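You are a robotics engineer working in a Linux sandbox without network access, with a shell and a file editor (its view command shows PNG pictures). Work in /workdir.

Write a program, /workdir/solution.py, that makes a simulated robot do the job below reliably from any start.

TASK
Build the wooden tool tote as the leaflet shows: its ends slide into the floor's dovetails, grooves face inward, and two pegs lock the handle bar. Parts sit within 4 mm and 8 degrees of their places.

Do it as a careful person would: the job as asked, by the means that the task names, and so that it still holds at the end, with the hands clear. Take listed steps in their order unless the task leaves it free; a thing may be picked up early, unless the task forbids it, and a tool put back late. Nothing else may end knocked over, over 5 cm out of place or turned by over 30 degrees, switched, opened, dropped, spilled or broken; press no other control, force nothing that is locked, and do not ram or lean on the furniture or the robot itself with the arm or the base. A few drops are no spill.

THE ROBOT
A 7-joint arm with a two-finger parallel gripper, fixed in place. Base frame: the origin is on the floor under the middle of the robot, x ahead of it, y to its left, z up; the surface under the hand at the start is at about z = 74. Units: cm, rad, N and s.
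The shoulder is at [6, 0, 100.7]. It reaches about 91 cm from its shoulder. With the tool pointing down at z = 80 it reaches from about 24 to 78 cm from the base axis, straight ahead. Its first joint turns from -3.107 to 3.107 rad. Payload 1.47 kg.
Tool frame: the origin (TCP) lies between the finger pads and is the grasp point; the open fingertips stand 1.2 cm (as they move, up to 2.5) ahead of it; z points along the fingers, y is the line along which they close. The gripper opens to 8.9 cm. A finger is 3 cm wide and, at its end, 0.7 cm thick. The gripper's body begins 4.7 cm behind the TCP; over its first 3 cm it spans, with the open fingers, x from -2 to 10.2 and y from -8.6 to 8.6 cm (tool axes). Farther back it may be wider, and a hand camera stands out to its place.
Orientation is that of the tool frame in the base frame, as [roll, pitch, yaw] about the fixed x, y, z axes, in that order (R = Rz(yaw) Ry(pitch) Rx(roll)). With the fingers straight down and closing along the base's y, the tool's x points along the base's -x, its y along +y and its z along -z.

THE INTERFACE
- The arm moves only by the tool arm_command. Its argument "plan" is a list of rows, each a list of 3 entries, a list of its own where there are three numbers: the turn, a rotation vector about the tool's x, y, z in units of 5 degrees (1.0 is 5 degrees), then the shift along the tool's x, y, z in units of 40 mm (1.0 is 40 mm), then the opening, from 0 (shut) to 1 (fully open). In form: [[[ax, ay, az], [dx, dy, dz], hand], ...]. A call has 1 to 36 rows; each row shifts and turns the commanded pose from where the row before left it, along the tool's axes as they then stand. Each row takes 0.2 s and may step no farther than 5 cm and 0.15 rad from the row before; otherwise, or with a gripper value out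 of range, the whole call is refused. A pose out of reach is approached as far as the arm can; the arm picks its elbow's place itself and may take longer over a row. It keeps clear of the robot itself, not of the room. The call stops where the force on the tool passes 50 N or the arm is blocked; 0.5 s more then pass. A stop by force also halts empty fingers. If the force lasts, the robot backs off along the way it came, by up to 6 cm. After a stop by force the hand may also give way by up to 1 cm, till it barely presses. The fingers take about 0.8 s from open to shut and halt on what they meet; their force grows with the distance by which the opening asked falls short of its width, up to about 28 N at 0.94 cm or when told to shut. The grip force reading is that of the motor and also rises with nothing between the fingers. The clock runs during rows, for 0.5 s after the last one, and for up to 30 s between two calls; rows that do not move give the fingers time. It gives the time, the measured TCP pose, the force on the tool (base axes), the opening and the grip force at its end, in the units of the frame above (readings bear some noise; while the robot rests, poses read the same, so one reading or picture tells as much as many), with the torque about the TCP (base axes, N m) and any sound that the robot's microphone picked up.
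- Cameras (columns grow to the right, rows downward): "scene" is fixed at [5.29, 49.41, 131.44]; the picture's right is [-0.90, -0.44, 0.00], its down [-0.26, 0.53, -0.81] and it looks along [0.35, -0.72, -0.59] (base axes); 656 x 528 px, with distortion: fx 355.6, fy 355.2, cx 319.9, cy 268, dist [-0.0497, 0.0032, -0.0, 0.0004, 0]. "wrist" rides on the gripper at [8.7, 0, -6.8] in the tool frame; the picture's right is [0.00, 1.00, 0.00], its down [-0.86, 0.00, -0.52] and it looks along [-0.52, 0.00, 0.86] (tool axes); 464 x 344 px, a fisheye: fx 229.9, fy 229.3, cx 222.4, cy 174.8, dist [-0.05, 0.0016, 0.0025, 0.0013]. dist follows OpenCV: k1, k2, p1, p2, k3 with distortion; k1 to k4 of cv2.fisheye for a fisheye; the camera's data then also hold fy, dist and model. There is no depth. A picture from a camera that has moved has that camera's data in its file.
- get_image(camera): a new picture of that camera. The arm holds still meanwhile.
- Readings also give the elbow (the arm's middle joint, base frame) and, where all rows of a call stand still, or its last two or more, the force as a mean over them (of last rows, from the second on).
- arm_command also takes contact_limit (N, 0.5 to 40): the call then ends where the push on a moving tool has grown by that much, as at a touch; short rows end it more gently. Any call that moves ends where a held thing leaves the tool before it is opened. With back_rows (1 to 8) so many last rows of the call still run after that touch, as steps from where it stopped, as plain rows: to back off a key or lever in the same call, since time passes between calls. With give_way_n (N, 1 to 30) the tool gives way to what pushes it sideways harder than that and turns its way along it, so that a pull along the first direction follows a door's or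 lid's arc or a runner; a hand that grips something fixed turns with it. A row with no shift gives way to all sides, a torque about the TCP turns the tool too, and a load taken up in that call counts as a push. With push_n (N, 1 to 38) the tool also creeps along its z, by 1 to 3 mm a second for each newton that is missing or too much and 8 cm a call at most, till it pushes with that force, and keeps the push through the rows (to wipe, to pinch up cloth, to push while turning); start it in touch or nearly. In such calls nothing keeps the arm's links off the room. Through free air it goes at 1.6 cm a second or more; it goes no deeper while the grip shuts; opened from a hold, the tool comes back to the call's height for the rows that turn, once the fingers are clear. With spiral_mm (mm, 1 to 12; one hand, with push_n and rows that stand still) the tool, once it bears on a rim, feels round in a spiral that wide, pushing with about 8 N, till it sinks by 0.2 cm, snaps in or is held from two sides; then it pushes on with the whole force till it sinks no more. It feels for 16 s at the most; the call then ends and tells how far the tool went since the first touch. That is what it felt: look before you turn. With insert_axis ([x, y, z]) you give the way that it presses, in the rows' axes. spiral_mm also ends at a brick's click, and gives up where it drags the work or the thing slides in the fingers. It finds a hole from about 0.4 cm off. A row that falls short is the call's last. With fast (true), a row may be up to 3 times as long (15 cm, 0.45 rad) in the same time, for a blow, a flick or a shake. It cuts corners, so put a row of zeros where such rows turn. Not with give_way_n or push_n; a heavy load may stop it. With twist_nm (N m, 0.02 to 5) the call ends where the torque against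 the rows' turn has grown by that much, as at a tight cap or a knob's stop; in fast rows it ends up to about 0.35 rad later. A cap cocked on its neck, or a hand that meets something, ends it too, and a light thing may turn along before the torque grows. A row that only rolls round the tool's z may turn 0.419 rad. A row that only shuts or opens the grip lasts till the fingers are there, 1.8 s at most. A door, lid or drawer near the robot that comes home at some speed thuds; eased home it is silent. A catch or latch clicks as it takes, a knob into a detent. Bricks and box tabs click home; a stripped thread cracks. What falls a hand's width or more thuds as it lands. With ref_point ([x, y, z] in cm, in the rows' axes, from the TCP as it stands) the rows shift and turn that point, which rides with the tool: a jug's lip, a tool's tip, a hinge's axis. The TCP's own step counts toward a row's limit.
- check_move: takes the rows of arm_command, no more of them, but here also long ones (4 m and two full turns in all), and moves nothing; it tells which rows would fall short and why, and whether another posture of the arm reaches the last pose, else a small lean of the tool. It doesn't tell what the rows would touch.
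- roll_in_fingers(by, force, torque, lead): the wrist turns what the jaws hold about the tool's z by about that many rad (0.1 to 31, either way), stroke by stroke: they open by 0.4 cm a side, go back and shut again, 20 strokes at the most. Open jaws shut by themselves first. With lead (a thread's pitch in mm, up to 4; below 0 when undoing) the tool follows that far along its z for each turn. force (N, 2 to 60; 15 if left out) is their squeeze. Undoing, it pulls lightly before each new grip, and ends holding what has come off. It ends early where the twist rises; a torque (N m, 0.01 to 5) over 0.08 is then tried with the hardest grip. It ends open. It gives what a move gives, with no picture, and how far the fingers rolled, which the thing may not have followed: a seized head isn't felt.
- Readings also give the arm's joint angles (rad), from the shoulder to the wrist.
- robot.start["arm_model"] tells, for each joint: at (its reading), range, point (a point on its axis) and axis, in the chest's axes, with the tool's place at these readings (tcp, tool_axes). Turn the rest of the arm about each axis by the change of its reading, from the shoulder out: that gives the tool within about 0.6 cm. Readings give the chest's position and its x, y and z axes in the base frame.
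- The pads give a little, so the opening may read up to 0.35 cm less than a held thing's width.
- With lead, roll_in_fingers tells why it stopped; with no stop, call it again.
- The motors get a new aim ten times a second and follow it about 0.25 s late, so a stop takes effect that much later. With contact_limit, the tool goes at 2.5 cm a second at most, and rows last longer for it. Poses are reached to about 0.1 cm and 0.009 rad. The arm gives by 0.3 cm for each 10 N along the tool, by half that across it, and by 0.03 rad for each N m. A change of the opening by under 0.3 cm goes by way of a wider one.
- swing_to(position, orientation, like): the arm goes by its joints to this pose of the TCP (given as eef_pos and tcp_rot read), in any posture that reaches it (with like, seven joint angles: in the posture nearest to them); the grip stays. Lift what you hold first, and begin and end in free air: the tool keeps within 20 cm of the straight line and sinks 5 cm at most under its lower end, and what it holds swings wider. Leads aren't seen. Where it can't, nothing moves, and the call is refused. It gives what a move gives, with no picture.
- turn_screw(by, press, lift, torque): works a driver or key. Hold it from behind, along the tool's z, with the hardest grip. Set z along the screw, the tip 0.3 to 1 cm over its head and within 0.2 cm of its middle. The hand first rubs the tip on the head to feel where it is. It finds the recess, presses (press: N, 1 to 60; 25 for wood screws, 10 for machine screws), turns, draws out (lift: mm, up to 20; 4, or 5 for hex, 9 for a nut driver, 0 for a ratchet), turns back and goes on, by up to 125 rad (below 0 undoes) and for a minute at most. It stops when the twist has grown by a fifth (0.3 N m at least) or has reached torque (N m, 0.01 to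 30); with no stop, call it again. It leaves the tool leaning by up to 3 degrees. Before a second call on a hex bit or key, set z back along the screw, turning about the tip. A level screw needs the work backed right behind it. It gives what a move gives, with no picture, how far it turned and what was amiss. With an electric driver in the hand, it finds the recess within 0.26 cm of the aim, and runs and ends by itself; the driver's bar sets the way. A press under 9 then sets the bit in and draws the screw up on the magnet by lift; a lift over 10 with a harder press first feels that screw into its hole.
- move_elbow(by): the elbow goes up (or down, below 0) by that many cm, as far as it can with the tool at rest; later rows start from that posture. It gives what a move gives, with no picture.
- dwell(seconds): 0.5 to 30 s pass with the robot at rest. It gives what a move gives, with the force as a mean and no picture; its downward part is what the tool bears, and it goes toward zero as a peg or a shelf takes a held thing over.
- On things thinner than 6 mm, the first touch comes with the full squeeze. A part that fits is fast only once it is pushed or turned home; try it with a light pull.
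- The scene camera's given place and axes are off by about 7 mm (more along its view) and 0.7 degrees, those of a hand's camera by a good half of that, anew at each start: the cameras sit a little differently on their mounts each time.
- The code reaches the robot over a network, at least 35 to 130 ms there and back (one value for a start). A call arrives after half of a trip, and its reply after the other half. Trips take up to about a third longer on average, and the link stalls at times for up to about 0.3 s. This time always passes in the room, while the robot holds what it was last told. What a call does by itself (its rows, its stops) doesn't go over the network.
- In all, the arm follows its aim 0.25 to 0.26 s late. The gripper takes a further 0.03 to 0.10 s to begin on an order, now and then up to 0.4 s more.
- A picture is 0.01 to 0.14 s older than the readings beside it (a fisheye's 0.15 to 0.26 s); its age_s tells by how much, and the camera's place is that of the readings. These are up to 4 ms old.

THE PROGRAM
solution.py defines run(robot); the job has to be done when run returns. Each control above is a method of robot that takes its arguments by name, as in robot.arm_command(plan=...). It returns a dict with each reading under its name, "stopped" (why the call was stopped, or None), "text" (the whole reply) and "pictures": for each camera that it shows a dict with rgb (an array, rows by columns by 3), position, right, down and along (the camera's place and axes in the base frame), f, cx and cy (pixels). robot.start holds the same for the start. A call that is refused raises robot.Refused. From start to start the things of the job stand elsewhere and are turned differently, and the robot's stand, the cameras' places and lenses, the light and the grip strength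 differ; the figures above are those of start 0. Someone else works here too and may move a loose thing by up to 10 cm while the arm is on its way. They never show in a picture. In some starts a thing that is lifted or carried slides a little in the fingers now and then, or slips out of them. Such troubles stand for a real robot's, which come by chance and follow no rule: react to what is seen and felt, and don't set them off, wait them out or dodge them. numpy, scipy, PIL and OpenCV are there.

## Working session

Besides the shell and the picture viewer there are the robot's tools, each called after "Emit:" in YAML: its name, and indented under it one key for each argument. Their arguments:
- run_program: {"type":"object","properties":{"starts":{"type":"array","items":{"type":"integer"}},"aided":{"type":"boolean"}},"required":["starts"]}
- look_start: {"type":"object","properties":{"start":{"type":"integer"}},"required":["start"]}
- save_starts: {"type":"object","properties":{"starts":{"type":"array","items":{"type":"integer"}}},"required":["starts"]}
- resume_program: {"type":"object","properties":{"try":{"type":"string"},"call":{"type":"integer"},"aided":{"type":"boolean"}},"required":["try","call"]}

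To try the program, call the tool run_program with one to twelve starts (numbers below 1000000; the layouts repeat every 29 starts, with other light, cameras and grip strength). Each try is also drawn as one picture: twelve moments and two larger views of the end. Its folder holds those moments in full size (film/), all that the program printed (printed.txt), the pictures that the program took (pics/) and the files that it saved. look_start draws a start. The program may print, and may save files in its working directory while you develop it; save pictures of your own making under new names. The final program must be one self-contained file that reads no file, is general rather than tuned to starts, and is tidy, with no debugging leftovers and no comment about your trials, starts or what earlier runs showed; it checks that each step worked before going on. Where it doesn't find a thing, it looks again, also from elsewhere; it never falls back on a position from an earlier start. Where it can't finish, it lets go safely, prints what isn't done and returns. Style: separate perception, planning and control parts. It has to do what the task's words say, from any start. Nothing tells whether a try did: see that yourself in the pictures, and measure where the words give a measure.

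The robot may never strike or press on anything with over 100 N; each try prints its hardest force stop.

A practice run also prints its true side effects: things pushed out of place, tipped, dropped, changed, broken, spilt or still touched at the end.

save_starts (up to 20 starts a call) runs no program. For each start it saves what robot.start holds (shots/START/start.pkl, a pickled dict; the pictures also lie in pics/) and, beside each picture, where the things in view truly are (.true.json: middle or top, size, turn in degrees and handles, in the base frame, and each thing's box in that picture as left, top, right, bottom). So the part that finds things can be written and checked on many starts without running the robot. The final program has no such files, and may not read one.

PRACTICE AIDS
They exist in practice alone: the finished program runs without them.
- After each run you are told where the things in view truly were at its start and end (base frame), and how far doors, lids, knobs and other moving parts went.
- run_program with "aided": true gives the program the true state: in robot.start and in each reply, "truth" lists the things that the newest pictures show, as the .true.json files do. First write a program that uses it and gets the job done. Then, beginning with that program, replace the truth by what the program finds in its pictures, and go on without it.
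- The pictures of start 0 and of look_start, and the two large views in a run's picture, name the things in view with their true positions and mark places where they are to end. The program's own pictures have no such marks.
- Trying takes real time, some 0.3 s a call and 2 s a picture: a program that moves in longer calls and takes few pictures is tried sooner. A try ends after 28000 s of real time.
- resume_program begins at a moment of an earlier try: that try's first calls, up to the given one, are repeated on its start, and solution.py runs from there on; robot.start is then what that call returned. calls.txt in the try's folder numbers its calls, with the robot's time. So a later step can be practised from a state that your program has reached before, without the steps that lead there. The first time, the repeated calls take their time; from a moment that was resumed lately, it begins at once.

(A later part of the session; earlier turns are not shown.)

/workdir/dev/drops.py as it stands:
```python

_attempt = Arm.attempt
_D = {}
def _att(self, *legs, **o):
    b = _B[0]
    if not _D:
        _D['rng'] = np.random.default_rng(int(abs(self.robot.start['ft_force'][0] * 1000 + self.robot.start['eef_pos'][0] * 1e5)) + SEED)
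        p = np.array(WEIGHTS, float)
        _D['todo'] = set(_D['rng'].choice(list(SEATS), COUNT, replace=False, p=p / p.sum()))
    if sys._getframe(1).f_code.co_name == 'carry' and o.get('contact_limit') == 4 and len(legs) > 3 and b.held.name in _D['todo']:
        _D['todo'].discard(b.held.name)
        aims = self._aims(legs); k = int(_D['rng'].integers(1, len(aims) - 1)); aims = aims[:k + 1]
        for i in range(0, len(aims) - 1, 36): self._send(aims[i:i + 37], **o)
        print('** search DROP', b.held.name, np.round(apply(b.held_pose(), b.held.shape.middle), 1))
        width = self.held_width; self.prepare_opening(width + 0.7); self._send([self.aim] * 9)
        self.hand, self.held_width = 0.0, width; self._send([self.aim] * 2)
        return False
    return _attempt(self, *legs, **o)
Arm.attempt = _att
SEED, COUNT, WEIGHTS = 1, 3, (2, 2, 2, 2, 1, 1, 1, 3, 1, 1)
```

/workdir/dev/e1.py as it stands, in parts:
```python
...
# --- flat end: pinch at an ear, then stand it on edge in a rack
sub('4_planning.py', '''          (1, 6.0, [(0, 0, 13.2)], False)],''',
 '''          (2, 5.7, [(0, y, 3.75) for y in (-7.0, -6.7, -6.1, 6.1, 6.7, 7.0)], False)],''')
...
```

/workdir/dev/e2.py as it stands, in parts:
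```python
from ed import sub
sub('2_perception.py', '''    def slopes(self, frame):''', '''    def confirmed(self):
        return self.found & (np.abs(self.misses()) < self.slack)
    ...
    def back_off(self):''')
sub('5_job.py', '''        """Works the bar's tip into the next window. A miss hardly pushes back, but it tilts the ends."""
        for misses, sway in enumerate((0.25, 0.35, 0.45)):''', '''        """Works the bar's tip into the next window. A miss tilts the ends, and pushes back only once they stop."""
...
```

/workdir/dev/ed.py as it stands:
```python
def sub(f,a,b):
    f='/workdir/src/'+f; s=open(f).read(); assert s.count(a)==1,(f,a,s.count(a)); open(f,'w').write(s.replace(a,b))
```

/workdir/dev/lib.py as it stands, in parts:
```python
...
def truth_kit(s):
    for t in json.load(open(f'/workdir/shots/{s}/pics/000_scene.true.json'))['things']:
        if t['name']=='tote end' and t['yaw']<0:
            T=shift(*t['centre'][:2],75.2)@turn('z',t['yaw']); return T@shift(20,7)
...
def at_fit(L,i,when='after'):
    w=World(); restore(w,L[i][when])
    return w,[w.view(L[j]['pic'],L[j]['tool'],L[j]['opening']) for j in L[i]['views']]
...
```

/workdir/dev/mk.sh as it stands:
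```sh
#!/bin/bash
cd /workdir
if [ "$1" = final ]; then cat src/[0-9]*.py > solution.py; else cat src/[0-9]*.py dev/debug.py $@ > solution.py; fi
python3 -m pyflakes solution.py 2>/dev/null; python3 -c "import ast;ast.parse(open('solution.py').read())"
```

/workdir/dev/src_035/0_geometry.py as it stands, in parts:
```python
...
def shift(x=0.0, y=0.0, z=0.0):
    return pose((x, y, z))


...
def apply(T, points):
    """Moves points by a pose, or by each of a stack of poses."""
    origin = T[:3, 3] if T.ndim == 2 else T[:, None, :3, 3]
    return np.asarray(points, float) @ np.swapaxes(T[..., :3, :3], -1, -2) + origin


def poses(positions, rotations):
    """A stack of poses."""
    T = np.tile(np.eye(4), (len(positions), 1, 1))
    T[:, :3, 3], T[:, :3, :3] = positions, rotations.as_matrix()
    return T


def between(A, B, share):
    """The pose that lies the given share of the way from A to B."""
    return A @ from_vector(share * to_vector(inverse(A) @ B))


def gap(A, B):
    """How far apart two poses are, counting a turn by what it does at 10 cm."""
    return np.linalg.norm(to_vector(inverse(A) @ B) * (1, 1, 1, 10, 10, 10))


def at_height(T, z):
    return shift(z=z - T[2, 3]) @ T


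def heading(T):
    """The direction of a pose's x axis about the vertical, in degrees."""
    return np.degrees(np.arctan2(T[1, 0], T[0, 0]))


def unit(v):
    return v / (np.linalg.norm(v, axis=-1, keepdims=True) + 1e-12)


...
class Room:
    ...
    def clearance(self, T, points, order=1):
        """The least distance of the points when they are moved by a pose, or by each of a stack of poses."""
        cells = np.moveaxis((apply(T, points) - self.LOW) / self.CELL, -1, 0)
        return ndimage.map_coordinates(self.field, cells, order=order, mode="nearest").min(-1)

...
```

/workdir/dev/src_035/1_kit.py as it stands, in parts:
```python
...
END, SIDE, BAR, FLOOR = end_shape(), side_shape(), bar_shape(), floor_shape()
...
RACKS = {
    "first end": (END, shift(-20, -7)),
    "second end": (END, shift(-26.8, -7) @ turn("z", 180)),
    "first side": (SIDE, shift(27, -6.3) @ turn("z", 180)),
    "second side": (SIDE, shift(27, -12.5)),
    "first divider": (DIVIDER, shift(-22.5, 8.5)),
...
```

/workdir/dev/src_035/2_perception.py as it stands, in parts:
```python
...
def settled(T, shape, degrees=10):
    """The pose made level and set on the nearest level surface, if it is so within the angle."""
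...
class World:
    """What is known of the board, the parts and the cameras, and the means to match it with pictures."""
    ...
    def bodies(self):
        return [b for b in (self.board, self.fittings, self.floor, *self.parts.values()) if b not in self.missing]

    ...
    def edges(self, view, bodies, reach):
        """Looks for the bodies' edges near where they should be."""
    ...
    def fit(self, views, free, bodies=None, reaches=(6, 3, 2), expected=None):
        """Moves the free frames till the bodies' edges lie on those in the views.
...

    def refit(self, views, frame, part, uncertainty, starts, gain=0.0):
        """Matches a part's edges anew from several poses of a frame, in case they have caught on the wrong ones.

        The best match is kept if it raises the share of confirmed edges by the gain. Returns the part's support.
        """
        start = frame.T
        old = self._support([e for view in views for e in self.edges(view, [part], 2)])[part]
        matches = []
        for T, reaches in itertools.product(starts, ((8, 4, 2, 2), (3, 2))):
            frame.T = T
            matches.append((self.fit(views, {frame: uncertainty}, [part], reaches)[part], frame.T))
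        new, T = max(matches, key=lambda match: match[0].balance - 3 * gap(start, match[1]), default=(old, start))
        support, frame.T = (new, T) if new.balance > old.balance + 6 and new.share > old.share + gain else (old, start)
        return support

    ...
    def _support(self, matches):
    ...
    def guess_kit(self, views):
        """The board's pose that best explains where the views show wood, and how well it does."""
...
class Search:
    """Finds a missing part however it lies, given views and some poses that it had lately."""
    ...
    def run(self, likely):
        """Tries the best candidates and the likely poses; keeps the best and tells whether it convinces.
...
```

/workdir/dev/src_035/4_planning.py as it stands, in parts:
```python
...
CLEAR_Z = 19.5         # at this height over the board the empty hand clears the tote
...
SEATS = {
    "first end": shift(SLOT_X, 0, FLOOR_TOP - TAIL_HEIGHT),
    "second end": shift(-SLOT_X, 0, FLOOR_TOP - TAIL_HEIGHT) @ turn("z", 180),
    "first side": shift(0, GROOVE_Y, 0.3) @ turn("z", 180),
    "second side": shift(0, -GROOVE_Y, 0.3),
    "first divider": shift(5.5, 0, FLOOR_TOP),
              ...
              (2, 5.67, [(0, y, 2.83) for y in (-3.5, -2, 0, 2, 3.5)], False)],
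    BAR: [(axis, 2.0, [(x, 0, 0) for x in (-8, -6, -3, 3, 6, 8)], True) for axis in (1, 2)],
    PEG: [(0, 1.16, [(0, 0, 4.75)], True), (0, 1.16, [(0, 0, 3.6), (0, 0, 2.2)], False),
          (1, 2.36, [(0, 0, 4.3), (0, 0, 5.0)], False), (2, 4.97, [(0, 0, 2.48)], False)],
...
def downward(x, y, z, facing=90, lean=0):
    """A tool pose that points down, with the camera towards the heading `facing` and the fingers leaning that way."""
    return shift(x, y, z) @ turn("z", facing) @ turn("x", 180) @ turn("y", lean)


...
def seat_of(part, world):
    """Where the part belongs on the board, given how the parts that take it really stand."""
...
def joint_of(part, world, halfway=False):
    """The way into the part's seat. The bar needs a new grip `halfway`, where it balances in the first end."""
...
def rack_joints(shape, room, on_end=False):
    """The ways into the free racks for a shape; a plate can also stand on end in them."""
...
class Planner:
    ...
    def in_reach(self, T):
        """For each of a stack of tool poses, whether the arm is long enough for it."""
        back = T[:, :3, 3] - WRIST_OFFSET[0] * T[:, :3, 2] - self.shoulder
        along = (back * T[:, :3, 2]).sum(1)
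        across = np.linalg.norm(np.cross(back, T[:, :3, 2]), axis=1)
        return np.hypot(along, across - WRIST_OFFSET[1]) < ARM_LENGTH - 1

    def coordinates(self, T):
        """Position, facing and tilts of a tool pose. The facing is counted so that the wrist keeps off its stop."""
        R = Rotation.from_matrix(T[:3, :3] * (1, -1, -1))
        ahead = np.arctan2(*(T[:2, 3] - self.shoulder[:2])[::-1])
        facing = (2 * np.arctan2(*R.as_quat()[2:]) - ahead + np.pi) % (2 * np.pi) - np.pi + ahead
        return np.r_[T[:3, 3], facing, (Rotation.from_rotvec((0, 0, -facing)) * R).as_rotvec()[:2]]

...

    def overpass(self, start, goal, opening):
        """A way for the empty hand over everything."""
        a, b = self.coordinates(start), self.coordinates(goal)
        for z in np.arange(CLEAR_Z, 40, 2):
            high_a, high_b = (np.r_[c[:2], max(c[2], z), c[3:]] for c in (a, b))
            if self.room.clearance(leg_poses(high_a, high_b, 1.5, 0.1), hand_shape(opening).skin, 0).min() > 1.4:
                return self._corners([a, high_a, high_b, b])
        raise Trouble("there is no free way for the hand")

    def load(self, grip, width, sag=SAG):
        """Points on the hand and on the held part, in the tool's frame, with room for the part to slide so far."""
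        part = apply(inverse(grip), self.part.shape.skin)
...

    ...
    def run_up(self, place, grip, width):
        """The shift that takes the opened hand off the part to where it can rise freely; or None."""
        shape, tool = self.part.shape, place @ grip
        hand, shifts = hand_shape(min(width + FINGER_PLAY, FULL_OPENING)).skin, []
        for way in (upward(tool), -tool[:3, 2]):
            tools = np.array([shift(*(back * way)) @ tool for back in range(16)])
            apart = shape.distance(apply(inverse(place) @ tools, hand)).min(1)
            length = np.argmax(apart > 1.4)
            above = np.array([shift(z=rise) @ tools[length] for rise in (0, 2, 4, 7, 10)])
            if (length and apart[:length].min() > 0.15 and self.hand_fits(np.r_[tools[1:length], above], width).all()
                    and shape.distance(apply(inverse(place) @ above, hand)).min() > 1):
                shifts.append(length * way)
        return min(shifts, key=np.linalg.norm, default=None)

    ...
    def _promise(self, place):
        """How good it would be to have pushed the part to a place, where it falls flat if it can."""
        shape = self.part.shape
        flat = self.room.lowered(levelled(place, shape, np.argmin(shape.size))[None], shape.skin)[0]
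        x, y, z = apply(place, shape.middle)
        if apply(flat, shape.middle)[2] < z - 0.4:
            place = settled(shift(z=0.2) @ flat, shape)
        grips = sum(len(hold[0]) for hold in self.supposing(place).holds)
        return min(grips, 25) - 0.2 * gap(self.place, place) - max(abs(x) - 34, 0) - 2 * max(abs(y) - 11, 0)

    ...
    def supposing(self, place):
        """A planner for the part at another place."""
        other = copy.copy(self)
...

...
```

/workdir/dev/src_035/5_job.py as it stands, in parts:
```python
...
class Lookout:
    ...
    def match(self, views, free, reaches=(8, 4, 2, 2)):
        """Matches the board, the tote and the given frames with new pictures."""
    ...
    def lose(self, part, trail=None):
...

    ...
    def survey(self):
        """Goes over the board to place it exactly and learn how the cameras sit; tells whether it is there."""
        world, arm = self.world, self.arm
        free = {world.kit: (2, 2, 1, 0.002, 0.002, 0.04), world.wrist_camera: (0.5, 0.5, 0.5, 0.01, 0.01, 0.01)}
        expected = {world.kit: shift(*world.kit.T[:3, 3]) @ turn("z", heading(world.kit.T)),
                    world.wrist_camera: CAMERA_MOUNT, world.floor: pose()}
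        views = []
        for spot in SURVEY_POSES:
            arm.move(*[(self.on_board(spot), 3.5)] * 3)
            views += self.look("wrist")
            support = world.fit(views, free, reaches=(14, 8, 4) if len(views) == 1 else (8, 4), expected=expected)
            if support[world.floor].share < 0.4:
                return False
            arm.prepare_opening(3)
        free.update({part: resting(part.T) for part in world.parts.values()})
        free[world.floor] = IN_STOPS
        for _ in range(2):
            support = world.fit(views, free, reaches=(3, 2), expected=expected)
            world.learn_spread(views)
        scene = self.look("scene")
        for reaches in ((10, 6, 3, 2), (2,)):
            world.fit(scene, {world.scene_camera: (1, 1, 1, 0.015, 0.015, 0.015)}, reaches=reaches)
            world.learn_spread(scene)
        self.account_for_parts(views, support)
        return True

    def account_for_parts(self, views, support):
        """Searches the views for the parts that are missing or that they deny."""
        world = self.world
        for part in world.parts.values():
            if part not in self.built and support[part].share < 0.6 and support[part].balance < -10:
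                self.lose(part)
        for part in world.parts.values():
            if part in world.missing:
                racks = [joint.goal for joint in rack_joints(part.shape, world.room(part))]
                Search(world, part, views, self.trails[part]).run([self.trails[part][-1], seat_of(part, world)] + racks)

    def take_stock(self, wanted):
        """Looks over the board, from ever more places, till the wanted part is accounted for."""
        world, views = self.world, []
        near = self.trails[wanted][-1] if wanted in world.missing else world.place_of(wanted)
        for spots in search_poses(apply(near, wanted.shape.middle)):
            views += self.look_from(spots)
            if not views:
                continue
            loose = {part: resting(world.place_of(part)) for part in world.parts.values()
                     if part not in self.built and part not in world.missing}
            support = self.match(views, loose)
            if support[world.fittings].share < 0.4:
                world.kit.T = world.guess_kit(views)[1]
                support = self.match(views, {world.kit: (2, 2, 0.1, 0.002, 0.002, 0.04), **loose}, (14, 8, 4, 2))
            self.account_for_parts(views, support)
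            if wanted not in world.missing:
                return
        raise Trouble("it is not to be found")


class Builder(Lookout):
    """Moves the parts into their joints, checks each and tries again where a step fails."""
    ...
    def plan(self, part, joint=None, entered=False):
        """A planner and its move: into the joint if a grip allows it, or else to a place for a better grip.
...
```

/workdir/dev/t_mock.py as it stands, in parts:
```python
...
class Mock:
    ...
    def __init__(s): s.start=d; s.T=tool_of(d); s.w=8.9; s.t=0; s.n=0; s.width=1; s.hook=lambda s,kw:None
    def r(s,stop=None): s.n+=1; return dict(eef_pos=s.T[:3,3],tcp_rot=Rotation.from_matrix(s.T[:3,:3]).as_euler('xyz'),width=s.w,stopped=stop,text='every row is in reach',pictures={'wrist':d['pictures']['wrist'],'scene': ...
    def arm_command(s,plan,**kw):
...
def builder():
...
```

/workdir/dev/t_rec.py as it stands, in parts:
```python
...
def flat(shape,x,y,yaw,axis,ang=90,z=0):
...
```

```bash
cd /workdir/dev; sed -i "s/return dict(eef_pos=s.T\[:3,3\],/return dict(ft_force=[0,0,0],eef_pos=s.T[:3,3],/" t_mock.py
cat > t_rand.py <<'E'
from t_rec import *
import io,contextlib
name=sys.argv[1]; N=int(sys.argv[2]); rng=np.random.default_rng(int(sys.argv[3])); y0=float(sys.argv[4])
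shape=RACKS[name][0]
n=0; tally=collections.Counter()
while n<N:
    lay=int(rng.choice([4,10,20,14]))
    w=World()
    for k in SEATS:
        if k==name: break
        w.parts[k].T=SEATS[k]
    room=w.room(w.parts[name])
    for _ in range(1000):
        T=flat(shape,rng.uniform(-36,36),rng.uniform(y0,14),rng.uniform(0,360),'x' if shape in (BAR,SIDE) else 'y',rng.choice([0,90]) if shape is BAR else rng.choice([-90,90]))
        if room.clearance(shift(z=.35)@T,shape.skin)>0.05 and apply(T,shape.corners)[:,1].max()<17: break
    n+=1
    R,B=builder(); w.kit.T=truth_kit(lay); B.world=w; B.arm.aim=B.arm.tool=R.T=w.kit.T@downward(0,0,22)
    p=w.parts[name]; p.T=T; t=time.time(); steps=[]
    with contextlib.redirect_stdout(io.StringIO()):
        for r in range(5):
            j=joint_of(p,w,shape is BAR)
            try: P,m=B.plan(p,j)
            except Trouble: steps.append('NONE'); break
            if m.joint is j: steps.append('fit'); break
            steps.append(('rack' if m.joint.rims or (shape is BAR and m.joint.goal[2,3]>2) else 'lay') if m.width else 'push%.0f'%gap(p.T,m.joint.goal))
            p.T=settled(m.joint.goal,shape)
    tally[steps[-1]=='fit']+=1
    if steps!=['fit']: print('==',lay,np.round(apply(T,shape.middle)[:2],1),'%.0f'%heading(T),steps,'%.0fs'%(time.time()-t),flush=True)
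print(tally)
E
timeout 570 python3 t_rand.py 'handle bar' 40 1 7 | cut -c1-220
```

```text
== 10 [26.  13.1] 170 ['push3', 'fit'] 7s
== 20 [3.1 8.4] -1 ['push3', 'push2', 'push2', 'push2', 'push2'] 6s
== 10 [32.  12.7] -7 ['push2', 'fit'] 5s
== 20 [24.4 12.2] -10 ['push3', 'fit'] 11s
== 10 [33.5 11.7] 167 ['push3', 'fit'] 4s
== 10 [33.6 10.4] 164 ['push3', 'fit'] 5s
== 20 [32.2 10.8] 163 ['push3', 'push2', 'push2', 'push2', 'push2'] 30s
== 10 [35.5 13.5] 179 ['rack', 'fit'] 5s
== 20 [32.   9.1] 163 ['push3', 'fit'] 5s
== 10 [29.  11.9] 165 ['push2', 'fit'] 5s
Counter({True: 38, False: 2})
```

```bash
cd /workdir/dev; python3 - <<'E'
from ed import sub
sub('4_planning.py','''    BAR: [(axis, 2.0, [(x, 0, 0) for x in (-8, -6, -3, 3, 6, 8)], True) for axis in (1, 2)],
''','''    BAR: [(axis, 2.0, [(side * x, 0, 0) for x in spots for side in (-1, 1)], exact)
          for spots, exact in (((3, 6, 8), True), ((11,), False)) for axis in (1, 2)],
''')
sub('4_planning.py','''    def overpass(self, start, goal, opening):
        """A way for the empty hand over everything."""
        a, b = self.coordinates(start), self.coordinates(goal)
        for z in np.arange(CLEAR_Z, 40, 2):
            high_a, high_b = (np.r_[c[:2], max(c[2], z), c[3:]] for c in (a, b))
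''','''    def overhead(self, T, z):
        """The tool pose raised to a height, unless it is above, and drawn in as far as the arm's length asks."""
        inward = np.r_[unit(self.shoulder[:2] - T[:2, 3]), 0]
        options = poses(np.outer(np.arange(0, 8, 0.25), inward), Rotation.identity()) @ at_height(T, max(T[2, 3], z))
        return options[np.argmax(self.in_reach(options))]

    def overpass(self, start, goal, opening):
        """A way for the empty hand over everything."""
        a, b = self.coordinates(start), self.coordinates(goal)
        for z in np.arange(CLEAR_Z, 40, 2):
            high_a, high_b = (self.coordinates(self.overhead(T, z)) for T in (start, goal))
''')
sub('4_planning.py','''            above = np.array([shift(z=rise) @ tools[length] for rise in (0, 2, 4, 7, 10)])
''','''            low, high = tools[length], self.overhead(tools[length], max(CLEAR_Z, tools[length, 2, 3] + 10))
            above = np.array([between(low, high, rise / (high - low)[2, 3]) for rise in (0, 2, 4, 7, 10)])
''')
sub('4_planning.py','''        grips = sum(len(hold[0]) for hold in self.supposing(place).holds)
''','''        grips = sum(self.in_reach(shift(z=8) @ place @ hold[0]).sum() for hold in self.supposing(place).holds)
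''')
sub('5_job.py','''    def account_for_parts(self, views, support):
        """Searches the views for the parts that are missing or that they deny."""
        world = self.world
        for part in world.parts.values():
            if part not in self.built and support[part].share < 0.6 and support[part].balance < -10:
                self.lose(part)
        for part in world.parts.values():
            if part in world.missing:
                racks = [joint.goal for joint in rack_joints(part.shape, world.room(part))]
                Search(world, part, views, self.trails[part]).run([self.trails[part][-1], seat_of(part, world)] + racks)
''','''    def find_missing(self, views):
        world = self.world
        for part in world.parts.values():
            if part in world.missing:
                racks = [joint.goal for joint in rack_joints(part.shape, world.room(part))]
                Search(world, part, views, self.trails[part]).run([self.trails[part][-1], seat_of(part, world)] + racks)

    def account_for_parts(self, views):
        """Searches the views for the missing parts, which may hide others, and then for those that they deny."""
        self.find_missing(views)
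        support = self.world.support(views, self.world.bodies())
        denied = [part for part in self.world.parts.values()
                  if part not in self.built and support[part].share < 0.6 and support[part].balance < -10]
        for part in denied:
            self.lose(part)
        if denied:
            self.find_missing(views)
''')
sub('5_job.py','''        for _ in range(2):
            support = world.fit(views, free, reaches=(3, 2), expected=expected)
''','''        for _ in range(2):
            world.fit(views, free, reaches=(3, 2), expected=expected)
''')
sub('5_job.py','''        self.account_for_parts(views, support)
        return True''','''        self.account_for_parts(views)
        return True''')
sub('5_job.py','''            support = self.match(views, loose)
            if support[world.fittings].share < 0.4:
                world.kit.T = world.guess_kit(views)[1]
                support = self.match(views, {world.kit: (2, 2, 0.1, 0.002, 0.002, 0.04), **loose}, (14, 8, 4, 2))
            self.account_for_parts(views, support)
''','''            if self.match(views, loose)[world.fittings].share < 0.4:
                world.kit.T = world.guess_kit(views)[1]
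                self.match(views, {world.kit: (2, 2, 0.1, 0.002, 0.002, 0.04), **loose}, (14, 8, 4, 2))
            self.account_for_parts(views)
''')
sub('2_perception.py','''        old = self._support([e for view in views for e in self.edges(view, [part], 2)])[part]
''','''        old = self.support(views, [part])[part]
''')
sub('2_perception.py','''    def refit(self, views, frame,''','''    def support(self, views, bodies):
        """The support that the views give to each of the bodies where it now stands."""
        return self._support([e for view in views for e in self.edges(view, bodies, 2)])

    def refit(self, views, frame,''')
E
timeout 570 python3 t_rand.py 'handle bar' 40 1 7 | cut -c1-220
```

```text
== 20 [3.1 8.4] -1 ['rack', 'fit'] 2s
== 20 [-26.1  13.9] 1 ['rack', 'fit'] 5s
== 10 [33.5 11.7] 167 ['push3', 'fit'] 4s
== 20 [32.2 10.8] 163 ['push3', 'fit'] 4s
Counter({True: 40})
```

```bash
cd /workdir/dev; cat > t_acc.py <<'E'
from t_mock import *
L=load('35_6'); i=104
B=Builder(Mock()); w,V=at_fit(L,i); B.world=w
print([m.name for m in w.missing])
B.built={w.parts[n] for n in list(SEATS)[:7]}
B.trails[w.parts['handle bar']]=list(L[105]['trail'])
t=time.time(); B.account_for_parts(V)
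s=w.support(V,w.bodies())
print([m.name for m in w.missing],'%.0fs'%(time.time()-t))
for n in ('handle bar','first peg','second peg'):
    p=w.parts[n]; print(n,np.round(apply(p.T,p.shape.middle),2),np.round(p.T[2,:3],3),s[p])
p=w.parts['handle bar']; B.arm.aim=w.kit.T@downward(0,0,22)
P,m=B.plan(p,joint_of(p,w,True))
def d(T): c = P.coordinates(T); return '(%.1f %.1f %.1f f%.0f t%.0f,%.0f)' % (*c[:3], *np.degrees(c[3:]))
print(m.width,d(P.place@m.naming@m.grip),d(m.joint.goal@m.grip))
E
python3 t_acc.py; for n in 'first end' 'second side'; do echo $n; timeout 270 python3 t_rand.py "$n" 14 2 -14 | cut -c1-220; done
```

```text
['handle bar']
[] 12s
handle bar [29.25  6.58  6.26] [-0. -0.  1.] Support(share=np.float64(0.9441225629729287), balance=np.float64(322.9951549069686))
first peg [24.99  6.09  2.88] [ 0. -0.  1.] Support(share=np.float64(0.8144841547745093), balance=np.float64(9.730224907826218))
second peg [31.07  6.1   2.88] [ 0. -0.  1.] Support(share=np.float64(0.7839609233722178), balance=np.float64(7.5821448543541425))
2.0 (32.3 6.5 8.0 f-1 t-0,0) (14.5 0.2 14.6 f1 t0,0)
first end
== 14 [  5.1 -13.8] -84 ['rack', 'fit'] 1s
== 4 [ -4.3 -13.1] -29 ['rack', 'fit'] 1s
== 4 [  0.7 -13.7] -29 ['rack', 'fit'] 1s
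== 20 [ -1.9 -13.1] -95 ['rack', 'rack', 'fit'] 1s
== 10 [ -0.5 -12.4] -3 ['rack', 'fit'] 1s
== 14 [  4.3 -13.4] 139 ['rack', 'fit'] 1s
== 20 [ -2.8 -11.9] 35 ['rack', 'fit'] 1s
== 10 [ -5.8 -13.9] -160 ['rack', 'fit'] 1s
== 10 [  8.1 -13. ] 169 ['rack', 'fit'] 1s
== 4 [-10.8 -13.6] 160 ['rack', 'fit'] 1s
== 4 [ -1.5 -11.9] 145 ['rack', 'fit'] 1s
== 14 [ -9.1 -13.3] 86 ['rack', 'fit'] 1s
== 4 [ -7.4 -14. ] -147 ['rack', 'rack', 'fit'] 1s
== 4 [-11.2 -12.9] 177 ['rack', 'fit'] 1s
Counter({True: 14})
second side
== 14 [  1.  -12.1] -10 ['rack', 'fit'] 1s
== 20 [10.3 -9.7] 178 ['rack', 'fit'] 1s
== 14 [28.7  0.2] 2 ['rack', 'fit'] 1s
== 4 [ -0.3 -10.3] 5 ['rack', 'fit'] 1s
== 10 [ 10.8 -13.9] 23 ['rack', 'fit'] 1s
== 10 [-14.8 -13.6] -169 ['rack', 'fit'] 1s
== 14 [  9.8 -13.4] -163 ['rack', 'fit'] 1s
== 10 [ 35.6 -13.1] -112 ['rack', 'fit'] 1s
== 10 [  8.1 -13. ] 169 ['rack', 'fit'] 2s
== 4 [  4.9 -11.9] -167 ['rack', 'fit'] 23s
== 10 [  4.1 -12.4] 1 ['rack', 'fit'] 1s
== 10 [  0.4 -10.2] 174 ['rack', 'fit'] 1s
== 10 [  3.  -12.7] -7 ['rack', 'fit'] 1s
== 10 [  8.4 -13.6] -3 ['rack', 'fit'] 17s
Counter({True: 14})
```

```bash
cd /workdir; awk 'length>120{print FILENAME": "FNR}' src/*.py; dev/mk.sh dev/drops.py
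```

```text
(no output)
```

Emit:
run_program:
  starts: [6,10,4,20,2,27]
  aided: true

```text
start 6: the program ran to its end; ended at 958 s after 360 calls; force stops 0; side effects: none; picture: runs/036_start6/film.png
truly, at the start (base frame, cm): tote end middle [37.5, 20.0, 82.4], turned -90.0 degrees; tote side middle [32.0, -27.0, 78.8], turned -90.0 degrees; oak peg middle [50.5, -25.0, 78.1], turned -90.0 degrees; tote end middle [37.5, 26.8, 82.4], turned 90.0 degrees; tote side middle [38.2, -27.0, 78.8], turned 90.0 degrees; oak peg middle [50.5, -31.0, 78.1], turned -90.0 degrees; tote divider middle [37.5, 33.5, 78.0], turned -90.0 degrees; tote divider middle [53.0, 22.5, 78.0], turned -90.0 degrees; tote divider middle [53.0, 30.0, 78.0], turned -90.0 degrees; oak handle bar middle [56.3, 0.0, 77.4], turned -90.0 degrees; tote floor middle [44.5, 0.0, 76.1], turned -90.0 degrees; tote leaflet middle [71.2, 5.9, 87.3], turned -91.0 degrees; tote board middle [44.5, 0.0, 75.8], turned -90.0 degrees
truly, at the end (base frame, cm): tote end middle [44.5, -11.5, 83.4], turned -90.0 degrees; tote side middle [38.8, 0.0, 79.1], turned -90.0 degrees; oak peg middle [44.6, -12.8, 88.2], turned -89.0 degrees; tote end middle [44.4, 11.6, 83.4], turned 90.0 degrees; tote side middle [50.2, 0.1, 79.1], turned 90.0 degrees; oak peg middle [44.5, 12.9, 88.2], turned -90.0 degrees; tote divider middle [44.5, 5.5, 79.8], turned -90.0 degrees; tote divider middle [44.5, -5.5, 79.8], turned -90.0 degrees; tote divider middle [44.5, 0.0, 79.8], turned -90.0 degrees; oak handle bar middle [44.5, 0.1, 87.9], turned -90.0 degrees; tote floor middle [44.5, 0.1, 76.1], turned -90.0 degrees; tote board middle [44.5, 0.0, 75.8], turned -90.0 degrees; tote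 leaflet middle [71.2, 5.9, 87.3], turned -91.0 degrees
** search DROP second end [-19.8  -7.   12.2]
Trouble with the second end: it does not go in.
** search#58 second end True mid [-20.031  -7.165   7.25 ] up [ 0. -0.  1.] head -180 s0.91 b187  8s
** search DROP second side [ 24.1 -12.1   8.2]
** search DROP handle bar [29.1  5.8 12.8]
Trouble with the handle bar: it slipped in the fingers.
** search#130 handle bar True mid [31.796  1.979  1.   ] up [-0. -1. -0.] head -173 s0.93 b117  13s
Trouble with the handle bar: the arm was stopped (out of reach).
** search#142 handle bar True mid [32.189  0.205  1.   ] up [-0. -0.  1.] head 2 s0.96 b154  10s
The tote is built.

start 10: the program ran to its end; ended at 984 s after 359 calls; force stops 0; side effects: none; picture: runs/036_start10/film.png
truly, at the start (base frame, cm): tote end middle [23.0, 51.3, 82.4], turned -45.0 degrees; tote side middle [52.3, 14.1, 78.8], turned -45.0 degrees; oak peg middle [64.0, 28.6, 78.1], turned -45.0 degrees; tote end middle [18.2, 56.1, 82.4], turned 135.0 degrees; tote side middle [56.7, 18.5, 78.8], turned 135.0 degrees; oak peg middle [68.2, 24.4, 78.1], turned -45.0 degrees; tote divider middle [13.4, 60.8, 78.0], turned -45.0 degrees; tote divider middle [32.2, 64.0, 78.0], turned -45.0 degrees; tote divider middle [26.9, 69.3, 78.0], turned -45.0 degrees; oak handle bar middle [50.4, 50.4, 77.4], turned -45.0 degrees; tote floor middle [42.1, 42.1, 76.1], turned -45.0 degrees; tote board middle [42.1, 42.1, 75.8], turned -45.0 degrees
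truly, at the end (base frame, cm): tote end middle [50.3, 34.0, 83.4], turned -45.0 degrees; tote side middle [38.2, 38.2, 79.1], turned -45.0 degrees; oak peg middle [51.2, 33.1, 88.2], turned -45.0 degrees; tote end middle [34.1, 50.4, 83.4], turned 135.0 degrees; tote side middle [46.2, 46.2, 79.1], turned 135.0 degrees; oak peg middle [33.3, 51.4, 88.2], turned -46.0 degrees; tote divider middle [38.3, 46.1, 79.8], turned -45.0 degrees; tote divider middle [46.1, 38.3, 79.8], turned -45.0 degrees; tote divider middle [42.2, 42.2, 79.8], turned -45.0 degrees; oak handle bar middle [42.1, 42.3, 87.9], turned 134.0 degrees; tote floor middle [42.1, 42.1, 76.1], turned -45.0 degrees; tote board middle [42.1, 42.1, 75.8], turned -45.0 degrees; tote leaflet middle [64.4, 61.1, 87.3], turned -37.0 degrees
** search DROP first side [ 6.1  9.5 11.1]
Trouble with the first side: it slipped in the fingers.
** search#47 first side False mid [6.452 7.711 3.646] up [ 0.063 -0.081 -0.995] head -2 s0.85 b136  12s
** search#52 first side True mid [6.26  8.438 3.613] up [-0.001 -0.282  0.959] head 179 s0.97 b465  22s
** search DROP second divider [-16.    2.5  12. ]
Trouble with the second divider: it slipped in the fingers.
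** search#95 second divider True mid [-15.889  -0.924   2.835] up [0. 0. 1.] head -0 s0.97 b157  9s
** search DROP handle bar [29.1  6.9 12.7]
Trouble with the handle bar: it slipped in the fingers.
** search#117 handle bar True mid [30.231 13.78   1.   ] up [-0. -1.  0.] head -10 s0.96 b187  9s
** search#123 handle bar True mid [29.21  10.783  1.   ] up [0. 1. 0.] head 161 s0.96 b133  9s
Trouble with the second peg: it slipped in the fingers.
** search#166 second peg False mid [-8.297  9.905  2.065] up [ 0.001 -0.795  0.607] head 13 s0.68 b5  11s
** search#171 second peg True mid [-8.287  9.954  1.748] up [-0.003 -0.809  0.588] head 13 s0.80 b36  20s
The tote is built.

start 4: the program ran to its end; ended at 1680 s after 645 calls; force stops 0; side effects: none; picture: runs/036_start4/film.png
truly, at the start (base frame, cm): tote end middle [15.9, 58.3, 82.4], turned -45.0 degrees; tote side middle [45.3, 21.2, 78.8], turned -45.0 degrees; oak peg middle [56.9, 35.7, 78.1], turned -45.0 degrees; tote end middle [11.1, 63.1, 82.4], turned 135.0 degrees; tote side middle [49.6, 25.6, 78.8], turned 135.0 degrees; oak peg middle [61.2, 31.5, 78.1], turned -45.0 degrees; tote divider middle [6.4, 67.9, 78.0], turned -45.0 degrees; tote divider middle [25.1, 71.1, 78.0], turned -45.0 degrees; tote divider middle [19.8, 76.4, 78.0], turned -45.0 degrees; oak handle bar middle [43.3, 57.5, 77.4], turned -45.0 degrees; tote floor middle [35.0, 49.1, 76.1], turned -45.0 degrees; tote board middle [35.0, 49.1, 75.8], turned -45.0 degrees
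truly, at the end (base frame, cm): tote end middle [42.9, 41.6, 84.2], turned -45.0 degrees; tote side middle [30.9, 45.4, 79.5], turned -45.0 degrees; oak peg middle [56.9, 35.7, 78.1], turned -45.0 degrees; tote end middle [26.7, 57.5, 83.4], turned 135.0 degrees; tote side middle [38.9, 53.4, 79.5], turned 135.0 degrees; oak peg middle [61.2, 31.5, 78.1], turned -45.0 degrees; tote divider middle [30.9, 53.3, 79.9], turned -45.0 degrees; tote divider middle [38.8, 45.6, 80.2], turned -45.0 degrees; tote divider middle [34.8, 49.4, 80.0], turned -45.0 degrees; oak handle bar middle [55.9, 28.6, 76.5], turned -45.0 degrees; tote floor middle [35.0, 49.2, 76.1], turned -45.0 degrees; tote board middle [35.0, 49.2, 75.8], turned -45.0 degrees; tote leaflet middle [57.7, 65.9, 87.3], turned -42.0 degrees
** search DROP first end [ 9.8 -8.9 11.3]
** search DROP second end [-13.7  -8.9  11.3]
Trouble with the second end: it does not go in.
** search#75 second end True mid [-12.17   -7.281   8.764] up [ 0.015 -0.413  0.91 ] head 178 s0.94 b327  8s
Trouble with the first divider: it does not go in.
** search#155 first divider True mid [-22.438   8.659   2.835] up [ 0. -0. -1.] head 180 s0.95 b98  6s
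Trouble with the handle bar: it slipped in the fingers.
** search#203 handle bar True mid [ 5.894 11.657  2.2  ] up [ 0. -0. -1.] head 0 s0.97 b288  10s
Trouble with the handle bar: it does not go into the window.
** search#231 handle bar True mid [-0.09  11.767  2.2  ] up [0. 0. 1.] head -0 s0.96 b298  14s
Trouble with the handle bar: it does not go into the window.
** search#259 handle bar True mid [ 0.188 11.751  2.2  ] up [0. 0. 1.] head -0 s0.97 b307  13s
Trouble with the handle bar: it does not go into the window.
** search#287 handle bar True mid [ 0.044 11.81   2.2  ] up [0. 0. 1.] head -0 s0.96 b294  12s
Trouble with the handle bar: it does not go into the window.
** search#315 handle bar True mid [ 0.217 11.852  2.2  ] up [-0. -0.  1.] head 180 s0.98 b317  11s
Trouble with the handle bar: it slipped in the fingers.
** search#322 handle bar True mid [28.802 11.712  1.   ] up [-0. -0. -1.] head -0 s0.98 b266  11s
Trouble with the handle bar: it does not go into the window.
** search#347 handle bar True mid [29.275  0.225  1.213] up [-0.033  0.015  0.999] head 0 s0.99 b346  11s
Trouble with the handle bar: it slipped in the fingers.
Trouble with the handle bar: the arm was stopped (stopped in row 1: the held thing left the tool; the commanded pose is now the me
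** search#354 handle bar True mid [29.324  0.221  1.212] up [-0.032 -0.015 -0.999] head 0 s0.98 b353  12s
Trouble with the handle bar: it does not go into the window.
Giving up: the handle bar is not in its place.
Not done: handle bar, first peg, second peg.

start 20: the program ran to its end; ended at 2070 s after 770 calls; force stops 0; side effects: none; picture: runs/036_start20/film.png
truly, at the start (base frame, cm): tote end middle [26.5, 47.7, 82.4], turned -45.0 degrees; tote side middle [55.9, 10.6, 78.8], turned -45.0 degrees; oak peg middle [67.5, 25.1, 78.1], turned -45.0 degrees; tote end middle [21.7, 52.5, 82.4], turned 135.0 degrees; tote side middle [60.2, 15.0, 78.8], turned 135.0 degrees; oak peg middle [71.8, 20.9, 78.1], turned -45.0 degrees; tote divider middle [17.0, 57.3, 78.0], turned -45.0 degrees; tote divider middle [35.7, 60.5, 78.0], turned -45.0 degrees; tote divider middle [30.4, 65.8, 78.0], turned -45.0 degrees; oak handle bar middle [36.1, 30.3, 76.2], turned -34.0 degrees; tote floor middle [45.6, 38.5, 76.1], turned -45.0 degrees; tote board middle [45.6, 38.5, 75.8], turned -45.0 degrees
truly, at the end (base frame, cm): tote end middle [51.6, 32.5, 83.5], turned -43.0 degrees; tote side middle [39.3, 36.5, 79.6], turned -44.0 degrees; oak peg middle [54.8, 29.4, 89.3], turned -45.0 degrees; tote end middle [34.4, 48.9, 84.1], turned 137.0 degrees; tote side middle [47.0, 44.7, 79.5], turned 137.0 degrees; oak peg middle [34.1, 45.6, 78.7], turned -49.0 degrees; tote divider middle [39.2, 44.4, 80.4], turned -43.0 degrees; tote divider middle [47.2, 36.8, 80.1], turned -43.0 degrees; tote divider middle [43.2, 40.6, 80.3], turned -43.0 degrees; oak handle bar middle [45.9, 38.2, 86.7], turned -45.0 degrees; tote floor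 middle [43.1, 40.6, 76.5], turned -43.0 degrees; tote board middle [45.5, 38.6, 75.8], turned -45.0 degrees; tote leaflet middle [66.5, 62.3, 87.3], turned -39.0 degrees
.079 -0.125] head -148 s0.50 b-37  18s
** search#333 second peg False mid [24.812  6.081  2.24 ] up [ 0.002 -0.265  0.964] head 178 s0.57 b-15  29s
Trouble with the second peg: it is not to be found.
** search#338 second peg False mid [-13.94    5.117   4.995] up [-0.022  0.639 -0.769] head 91 s0.60 b-8  11s
** search#343 second peg False mid [-13.339   5.206   8.   ] up [ 0.982  0.144 -0.12 ] head -130 s0.49 b-37  21s
** search#348 second peg False mid [24.993  5.769  3.12 ] up [-0.    -0.257  0.966] head 179 s0.52 b-24  31s
Trouble with the second peg: it is not to be found.
** search#353 second peg False mid [25.188  5.968  2.885] up [ 0. -0.  1.] head -180 s0.52 b-4  11s
** search#358 second peg False mid [-13.33    5.225   7.941] up [ 0.992  0.106 -0.068] head -124 s0.56 b-20  20s
** search#363 second peg False mid [24.936  5.829  2.976] up [ 0.021 -0.227  0.974] head 179 s0.57 b-11  30s
Trouble with the second peg: it is not to be found.
** search#368 second peg False mid [31.     5.987  2.885] up [-0.  0.  1.] head 180 s0.24 b1  10s
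** search#373 second peg False mid [-13.33    5.22    8.083] up [ 0.979  0.156 -0.133] head -131 s0.52 b-30  20s
** search#378 second peg False mid [24.877  5.762  3.205] up [-0.001  0.222  0.975] head -0 s0.49 b-27  28s
Trouble with the second peg: it is not to be found.
** search#383 second peg False mid [-13.855   5.143   4.685] up [-0.02   0.649 -0.76 ] head 92 s0.59 b-10  11s
** search#388 second peg False mid [-13.337   5.209   8.013] up [ 0.992  0.097 -0.079] head -130 s0.52 b-30  20s
** search#393 second peg False mid [30.833  5.827  2.885] up [0. 0. 1.] head 0 s0.36 b-17  34s
Trouble with the second peg: it is not to be found.
** search#398 second peg False mid [30.993  5.948  2.885] up [-0.  0.  1.] head 180 s0.32 b1  12s
** search#403 second peg False mid [-13.301   5.211   8.047] up [-0.988 -0.113 -0.102] head 47 s0.53 b-28  24s
** search#408 second peg False mid [24.834  5.766  3.218] up [ 0.027 -0.249  0.968] head 179 s0.53 b-18  30s
Trouble with the second peg: it is not to be found.
** search#413 second peg False mid [25.472  5.966  3.685] up [-0.  0.  1.] head 0 s0.63 b2  10s
** search#418 second peg False mid [-13.331   5.217   7.952] up [-0.992 -0.111 -0.067] head 59 s0.55 b-24  21s
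** search#423 second peg False mid [30.822  5.809  2.885] up [-0. -0.  1.] head -180 s0.38 b-15  32s
Trouble with the second peg: it is not to be found.
Giving up: the second peg is not in its place.
Not done: second peg.

start 2: the program ran to its end; ended at 804 s after 306 calls; force stops 0; side effects: none; picture: runs/036_start2/film.png
truly, at the start (base frame, cm): tote end middle [19.4, 47.7, 82.4], turned -45.0 degrees; tote side middle [48.8, 10.6, 78.8], turned -45.0 degrees; oak peg middle [60.5, 25.1, 78.1], turned -45.0 degrees; tote end middle [14.6, 52.5, 82.4], turned 135.0 degrees; tote side middle [53.2, 15.0, 78.8], turned 135.0 degrees; oak peg middle [64.7, 20.9, 78.1], turned -45.0 degrees; tote divider middle [9.9, 57.3, 78.0], turned -45.0 degrees; tote divider middle [28.6, 60.5, 78.0], turned -45.0 degrees; tote divider middle [23.3, 65.8, 78.0], turned -45.0 degrees; oak handle bar middle [46.9, 46.9, 77.4], turned -45.0 degrees; tote floor middle [38.5, 38.5, 76.1], turned -45.0 degrees; tote board middle [38.5, 38.5, 75.8], turned -45.0 degrees; tote leaflet middle [53.9, 65.9, 87.3], turned -55.0 degrees
truly, at the end (base frame, cm): tote end middle [46.7, 30.5, 83.4], turned -45.0 degrees; tote side middle [34.5, 34.7, 79.1], turned -45.0 degrees; oak peg middle [47.6, 29.5, 88.2], turned -45.0 degrees; tote end middle [30.4, 46.8, 83.4], turned 135.0 degrees; tote side middle [42.5, 42.7, 79.1], turned 135.0 degrees; oak peg middle [29.5, 47.7, 88.2], turned -45.0 degrees; tote divider middle [34.6, 42.5, 79.8], turned -45.0 degrees; tote divider middle [42.5, 34.8, 79.8], turned -45.0 degrees; tote divider middle [38.5, 38.6, 79.8], turned -45.0 degrees; oak handle bar middle [38.6, 38.6, 87.9], turned -45.0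 degrees; tote floor middle [38.6, 38.6, 76.1], turned -45.0 degrees; tote board middle [38.5, 38.5, 75.8], turned -45.0 degrees; tote leaflet middle [53.9, 65.9, 87.3], turned -55.0 degrees
** search DROP second side [ 9.8 -9.6  8. ]
Trouble with the second side: it slipped in the fingers.
** search#64 second side True mid [ 9.94  -9.496  3.6  ] up [0. 0. 1.] head -0 s0.98 b285  11s
** search DROP second divider [-0.1  0.2 15.8]
Trouble with the second divider: it slipped in the fingers.
** search#93 second divider True mid [0.023 0.164 4.635] up [-0.  0. -1.] head 180 s0.98 b155  9s
** search DROP third divider [-16.1  -3.9  11.9]
Trouble with the third divider: it slipped in the fingers.
** search#100 third divider True mid [-16.122  -5.914   2.835] up [-0.  0. -1.] head 0 s0.97 b154  9s
Trouble with the second peg: it slipped in the fingers.
** search#151 second peg True mid [23.306  9.461  2.763] up [ 0.001 -0.003  1.   ] head -180 s0.84 b23  12s
The tote is built.

start 27: the program ran to its end; ended at 1400 s after 489 calls; force stops 0; side effects: tote end on the floor; picture: runs/036_start27/film.png
truly, at the start (base frame, cm): tote end middle [19.4, 47.7, 82.4], turned -45.0 degrees; tote side middle [48.8, 10.6, 78.8], turned -45.0 degrees; oak peg middle [60.5, 25.1, 78.1], turned -45.0 degrees; tote end middle [14.6, 52.5, 82.4], turned 135.0 degrees; tote side middle [53.2, 15.0, 78.8], turned 135.0 degrees; oak peg middle [64.7, 20.9, 78.1], turned -45.0 degrees; tote divider middle [9.9, 57.3, 78.0], turned -45.0 degrees; tote divider middle [28.6, 60.5, 78.0], turned -45.0 degrees; tote divider middle [23.3, 65.8, 78.0], turned -45.0 degrees; oak handle bar middle [46.9, 46.9, 77.4], turned -45.0 degrees; tote floor middle [38.5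, 38.5, 76.1], turned -45.0 degrees; tote board middle [38.5, 38.5, 75.8], turned -45.0 degrees
truly, at the end (base frame, cm): tote side middle [34.5, 34.6, 78.9], turned -44.0 degrees; oak peg middle [60.5, 25.1, 78.1], turned -45.0 degrees; tote end middle [30.3, 46.6, 83.4], turned 135.0 degrees; tote side middle [42.7, 42.5, 78.9], turned 136.0 degrees; oak peg middle [64.7, 20.9, 78.1], turned -45.0 degrees; tote divider middle [34.7, 42.4, 79.8], turned -46.0 degrees; tote divider middle [42.6, 34.7, 79.8], turned 134.0 degrees; tote divider middle [38.7, 38.6, 79.8], turned -46.0 degrees; oak handle bar middle [46.9, 46.9, 77.4], turned -45.0 degrees; tote floor middle [38.6, 38.6, 76.1], turned -45.0 degrees; tote board middle [38.5, 38.5, 75.8], turned -45.0 degrees; tote leaflet middle [66.0, 51.4, 87.3], turned -46.0 degrees
d False mid [ 3.946  3.966 13.154] up [ 0.449 -0.324  0.832] head 90 s0.53 b-88  7s
** search#183 first end False mid [-20.373  -7.295   7.224] up [ 0.012 -0.013  1.   ] head -6 s0.25 b-256  18s
** search#188 first end False mid [-31.889  17.646  20.3  ] up [ 0.6   -0.038  0.799] head 170 s0.32 b-10  25s
Trouble with the first end: it is not to be found.
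** search#193 first end True mid [ 4.731  4.53  12.026] up [0.453 0.831 0.324] head 90 s0.82 b135  9s
Trouble with the first end: the fingers did not get hold of it.
** search#200 first end False mid [12.617 16.376  6.675] up [-0.396  0.734 -0.552] head -91 s0.62 b-23  10s
** search#205 first end False mid [ 7.283 14.196  8.345] up [-0.435  0.074  0.898] head -91 s0.34 b-230  19s
** search#210 first end False mid [-26.979  -7.498   8.107] up [0.026 0.01  1.   ] head -12 s0.20 b-464  28s
Trouble with the first end: it is not to be found.
** search#215 first end False mid [ 7.399 15.919  8.029] up [ 0.39  -0.915 -0.107] head 89 s0.59 b-61  10s
** search#220 first end False mid [-20.198  -7.28    7.234] up [0.009 0.025 1.   ] head -4 s0.24 b-380  19s
** search#225 first end False mid [-27.004  -7.928   7.316] up [0.006 0.065 0.998] head -8 s0.18 b-474  28s
Trouble with the first end: it is not to be found.
** search#230 first end False mid [ 8.656 16.059  7.573] up [ 0.396 -0.895 -0.206] head 89 s0.65 b-7  9s
** search#235 first end False mid [11.419 13.491  9.91 ] up [0.482 0.796 0.366] head 89 s0.37 b-321  18s
** search#240 first end False mid [-26.788  -7.915   7.656] up [0.023 0.055 0.998] head -7 s0.19 b-462  26s
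Trouble with the first end: it is not to be found.
** search#245 first end False mid [-19.858  -7.014   7.119] up [-0.096  0.006  0.995] head 1 s0.31 b-131  9s
** search#250 first end False mid [-20.1    -7.341   7.205] up [0.021 0.052 0.998] head -1 s0.23 b-386  18s
** search#255 first end False mid [-26.83   -7.882   7.447] up [0.034 0.057 0.998] head -7 s0.18 b-454  25s
Trouble with the first end: it is not to be found.
** search#260 first end False mid [ 6.056 15.472  9.314] up [ 0.384 -0.892 -0.239] head 89 s0.51 b-127  9s
** search#265 first end False mid [-20.263  -7.555   7.323] up [-0.003 -0.006  1.   ] head 176 s0.23 b-380  15s
** search#270 first end False mid [ 8.944 19.967 19.482] up [ 0.464 -0.762  0.451] head 45 s0.22 b-253  21s
Trouble with the first end: it is not to be found.
Giving up: the first end is not in its place.
Not done: first end, handle bar, first peg, second peg.
```

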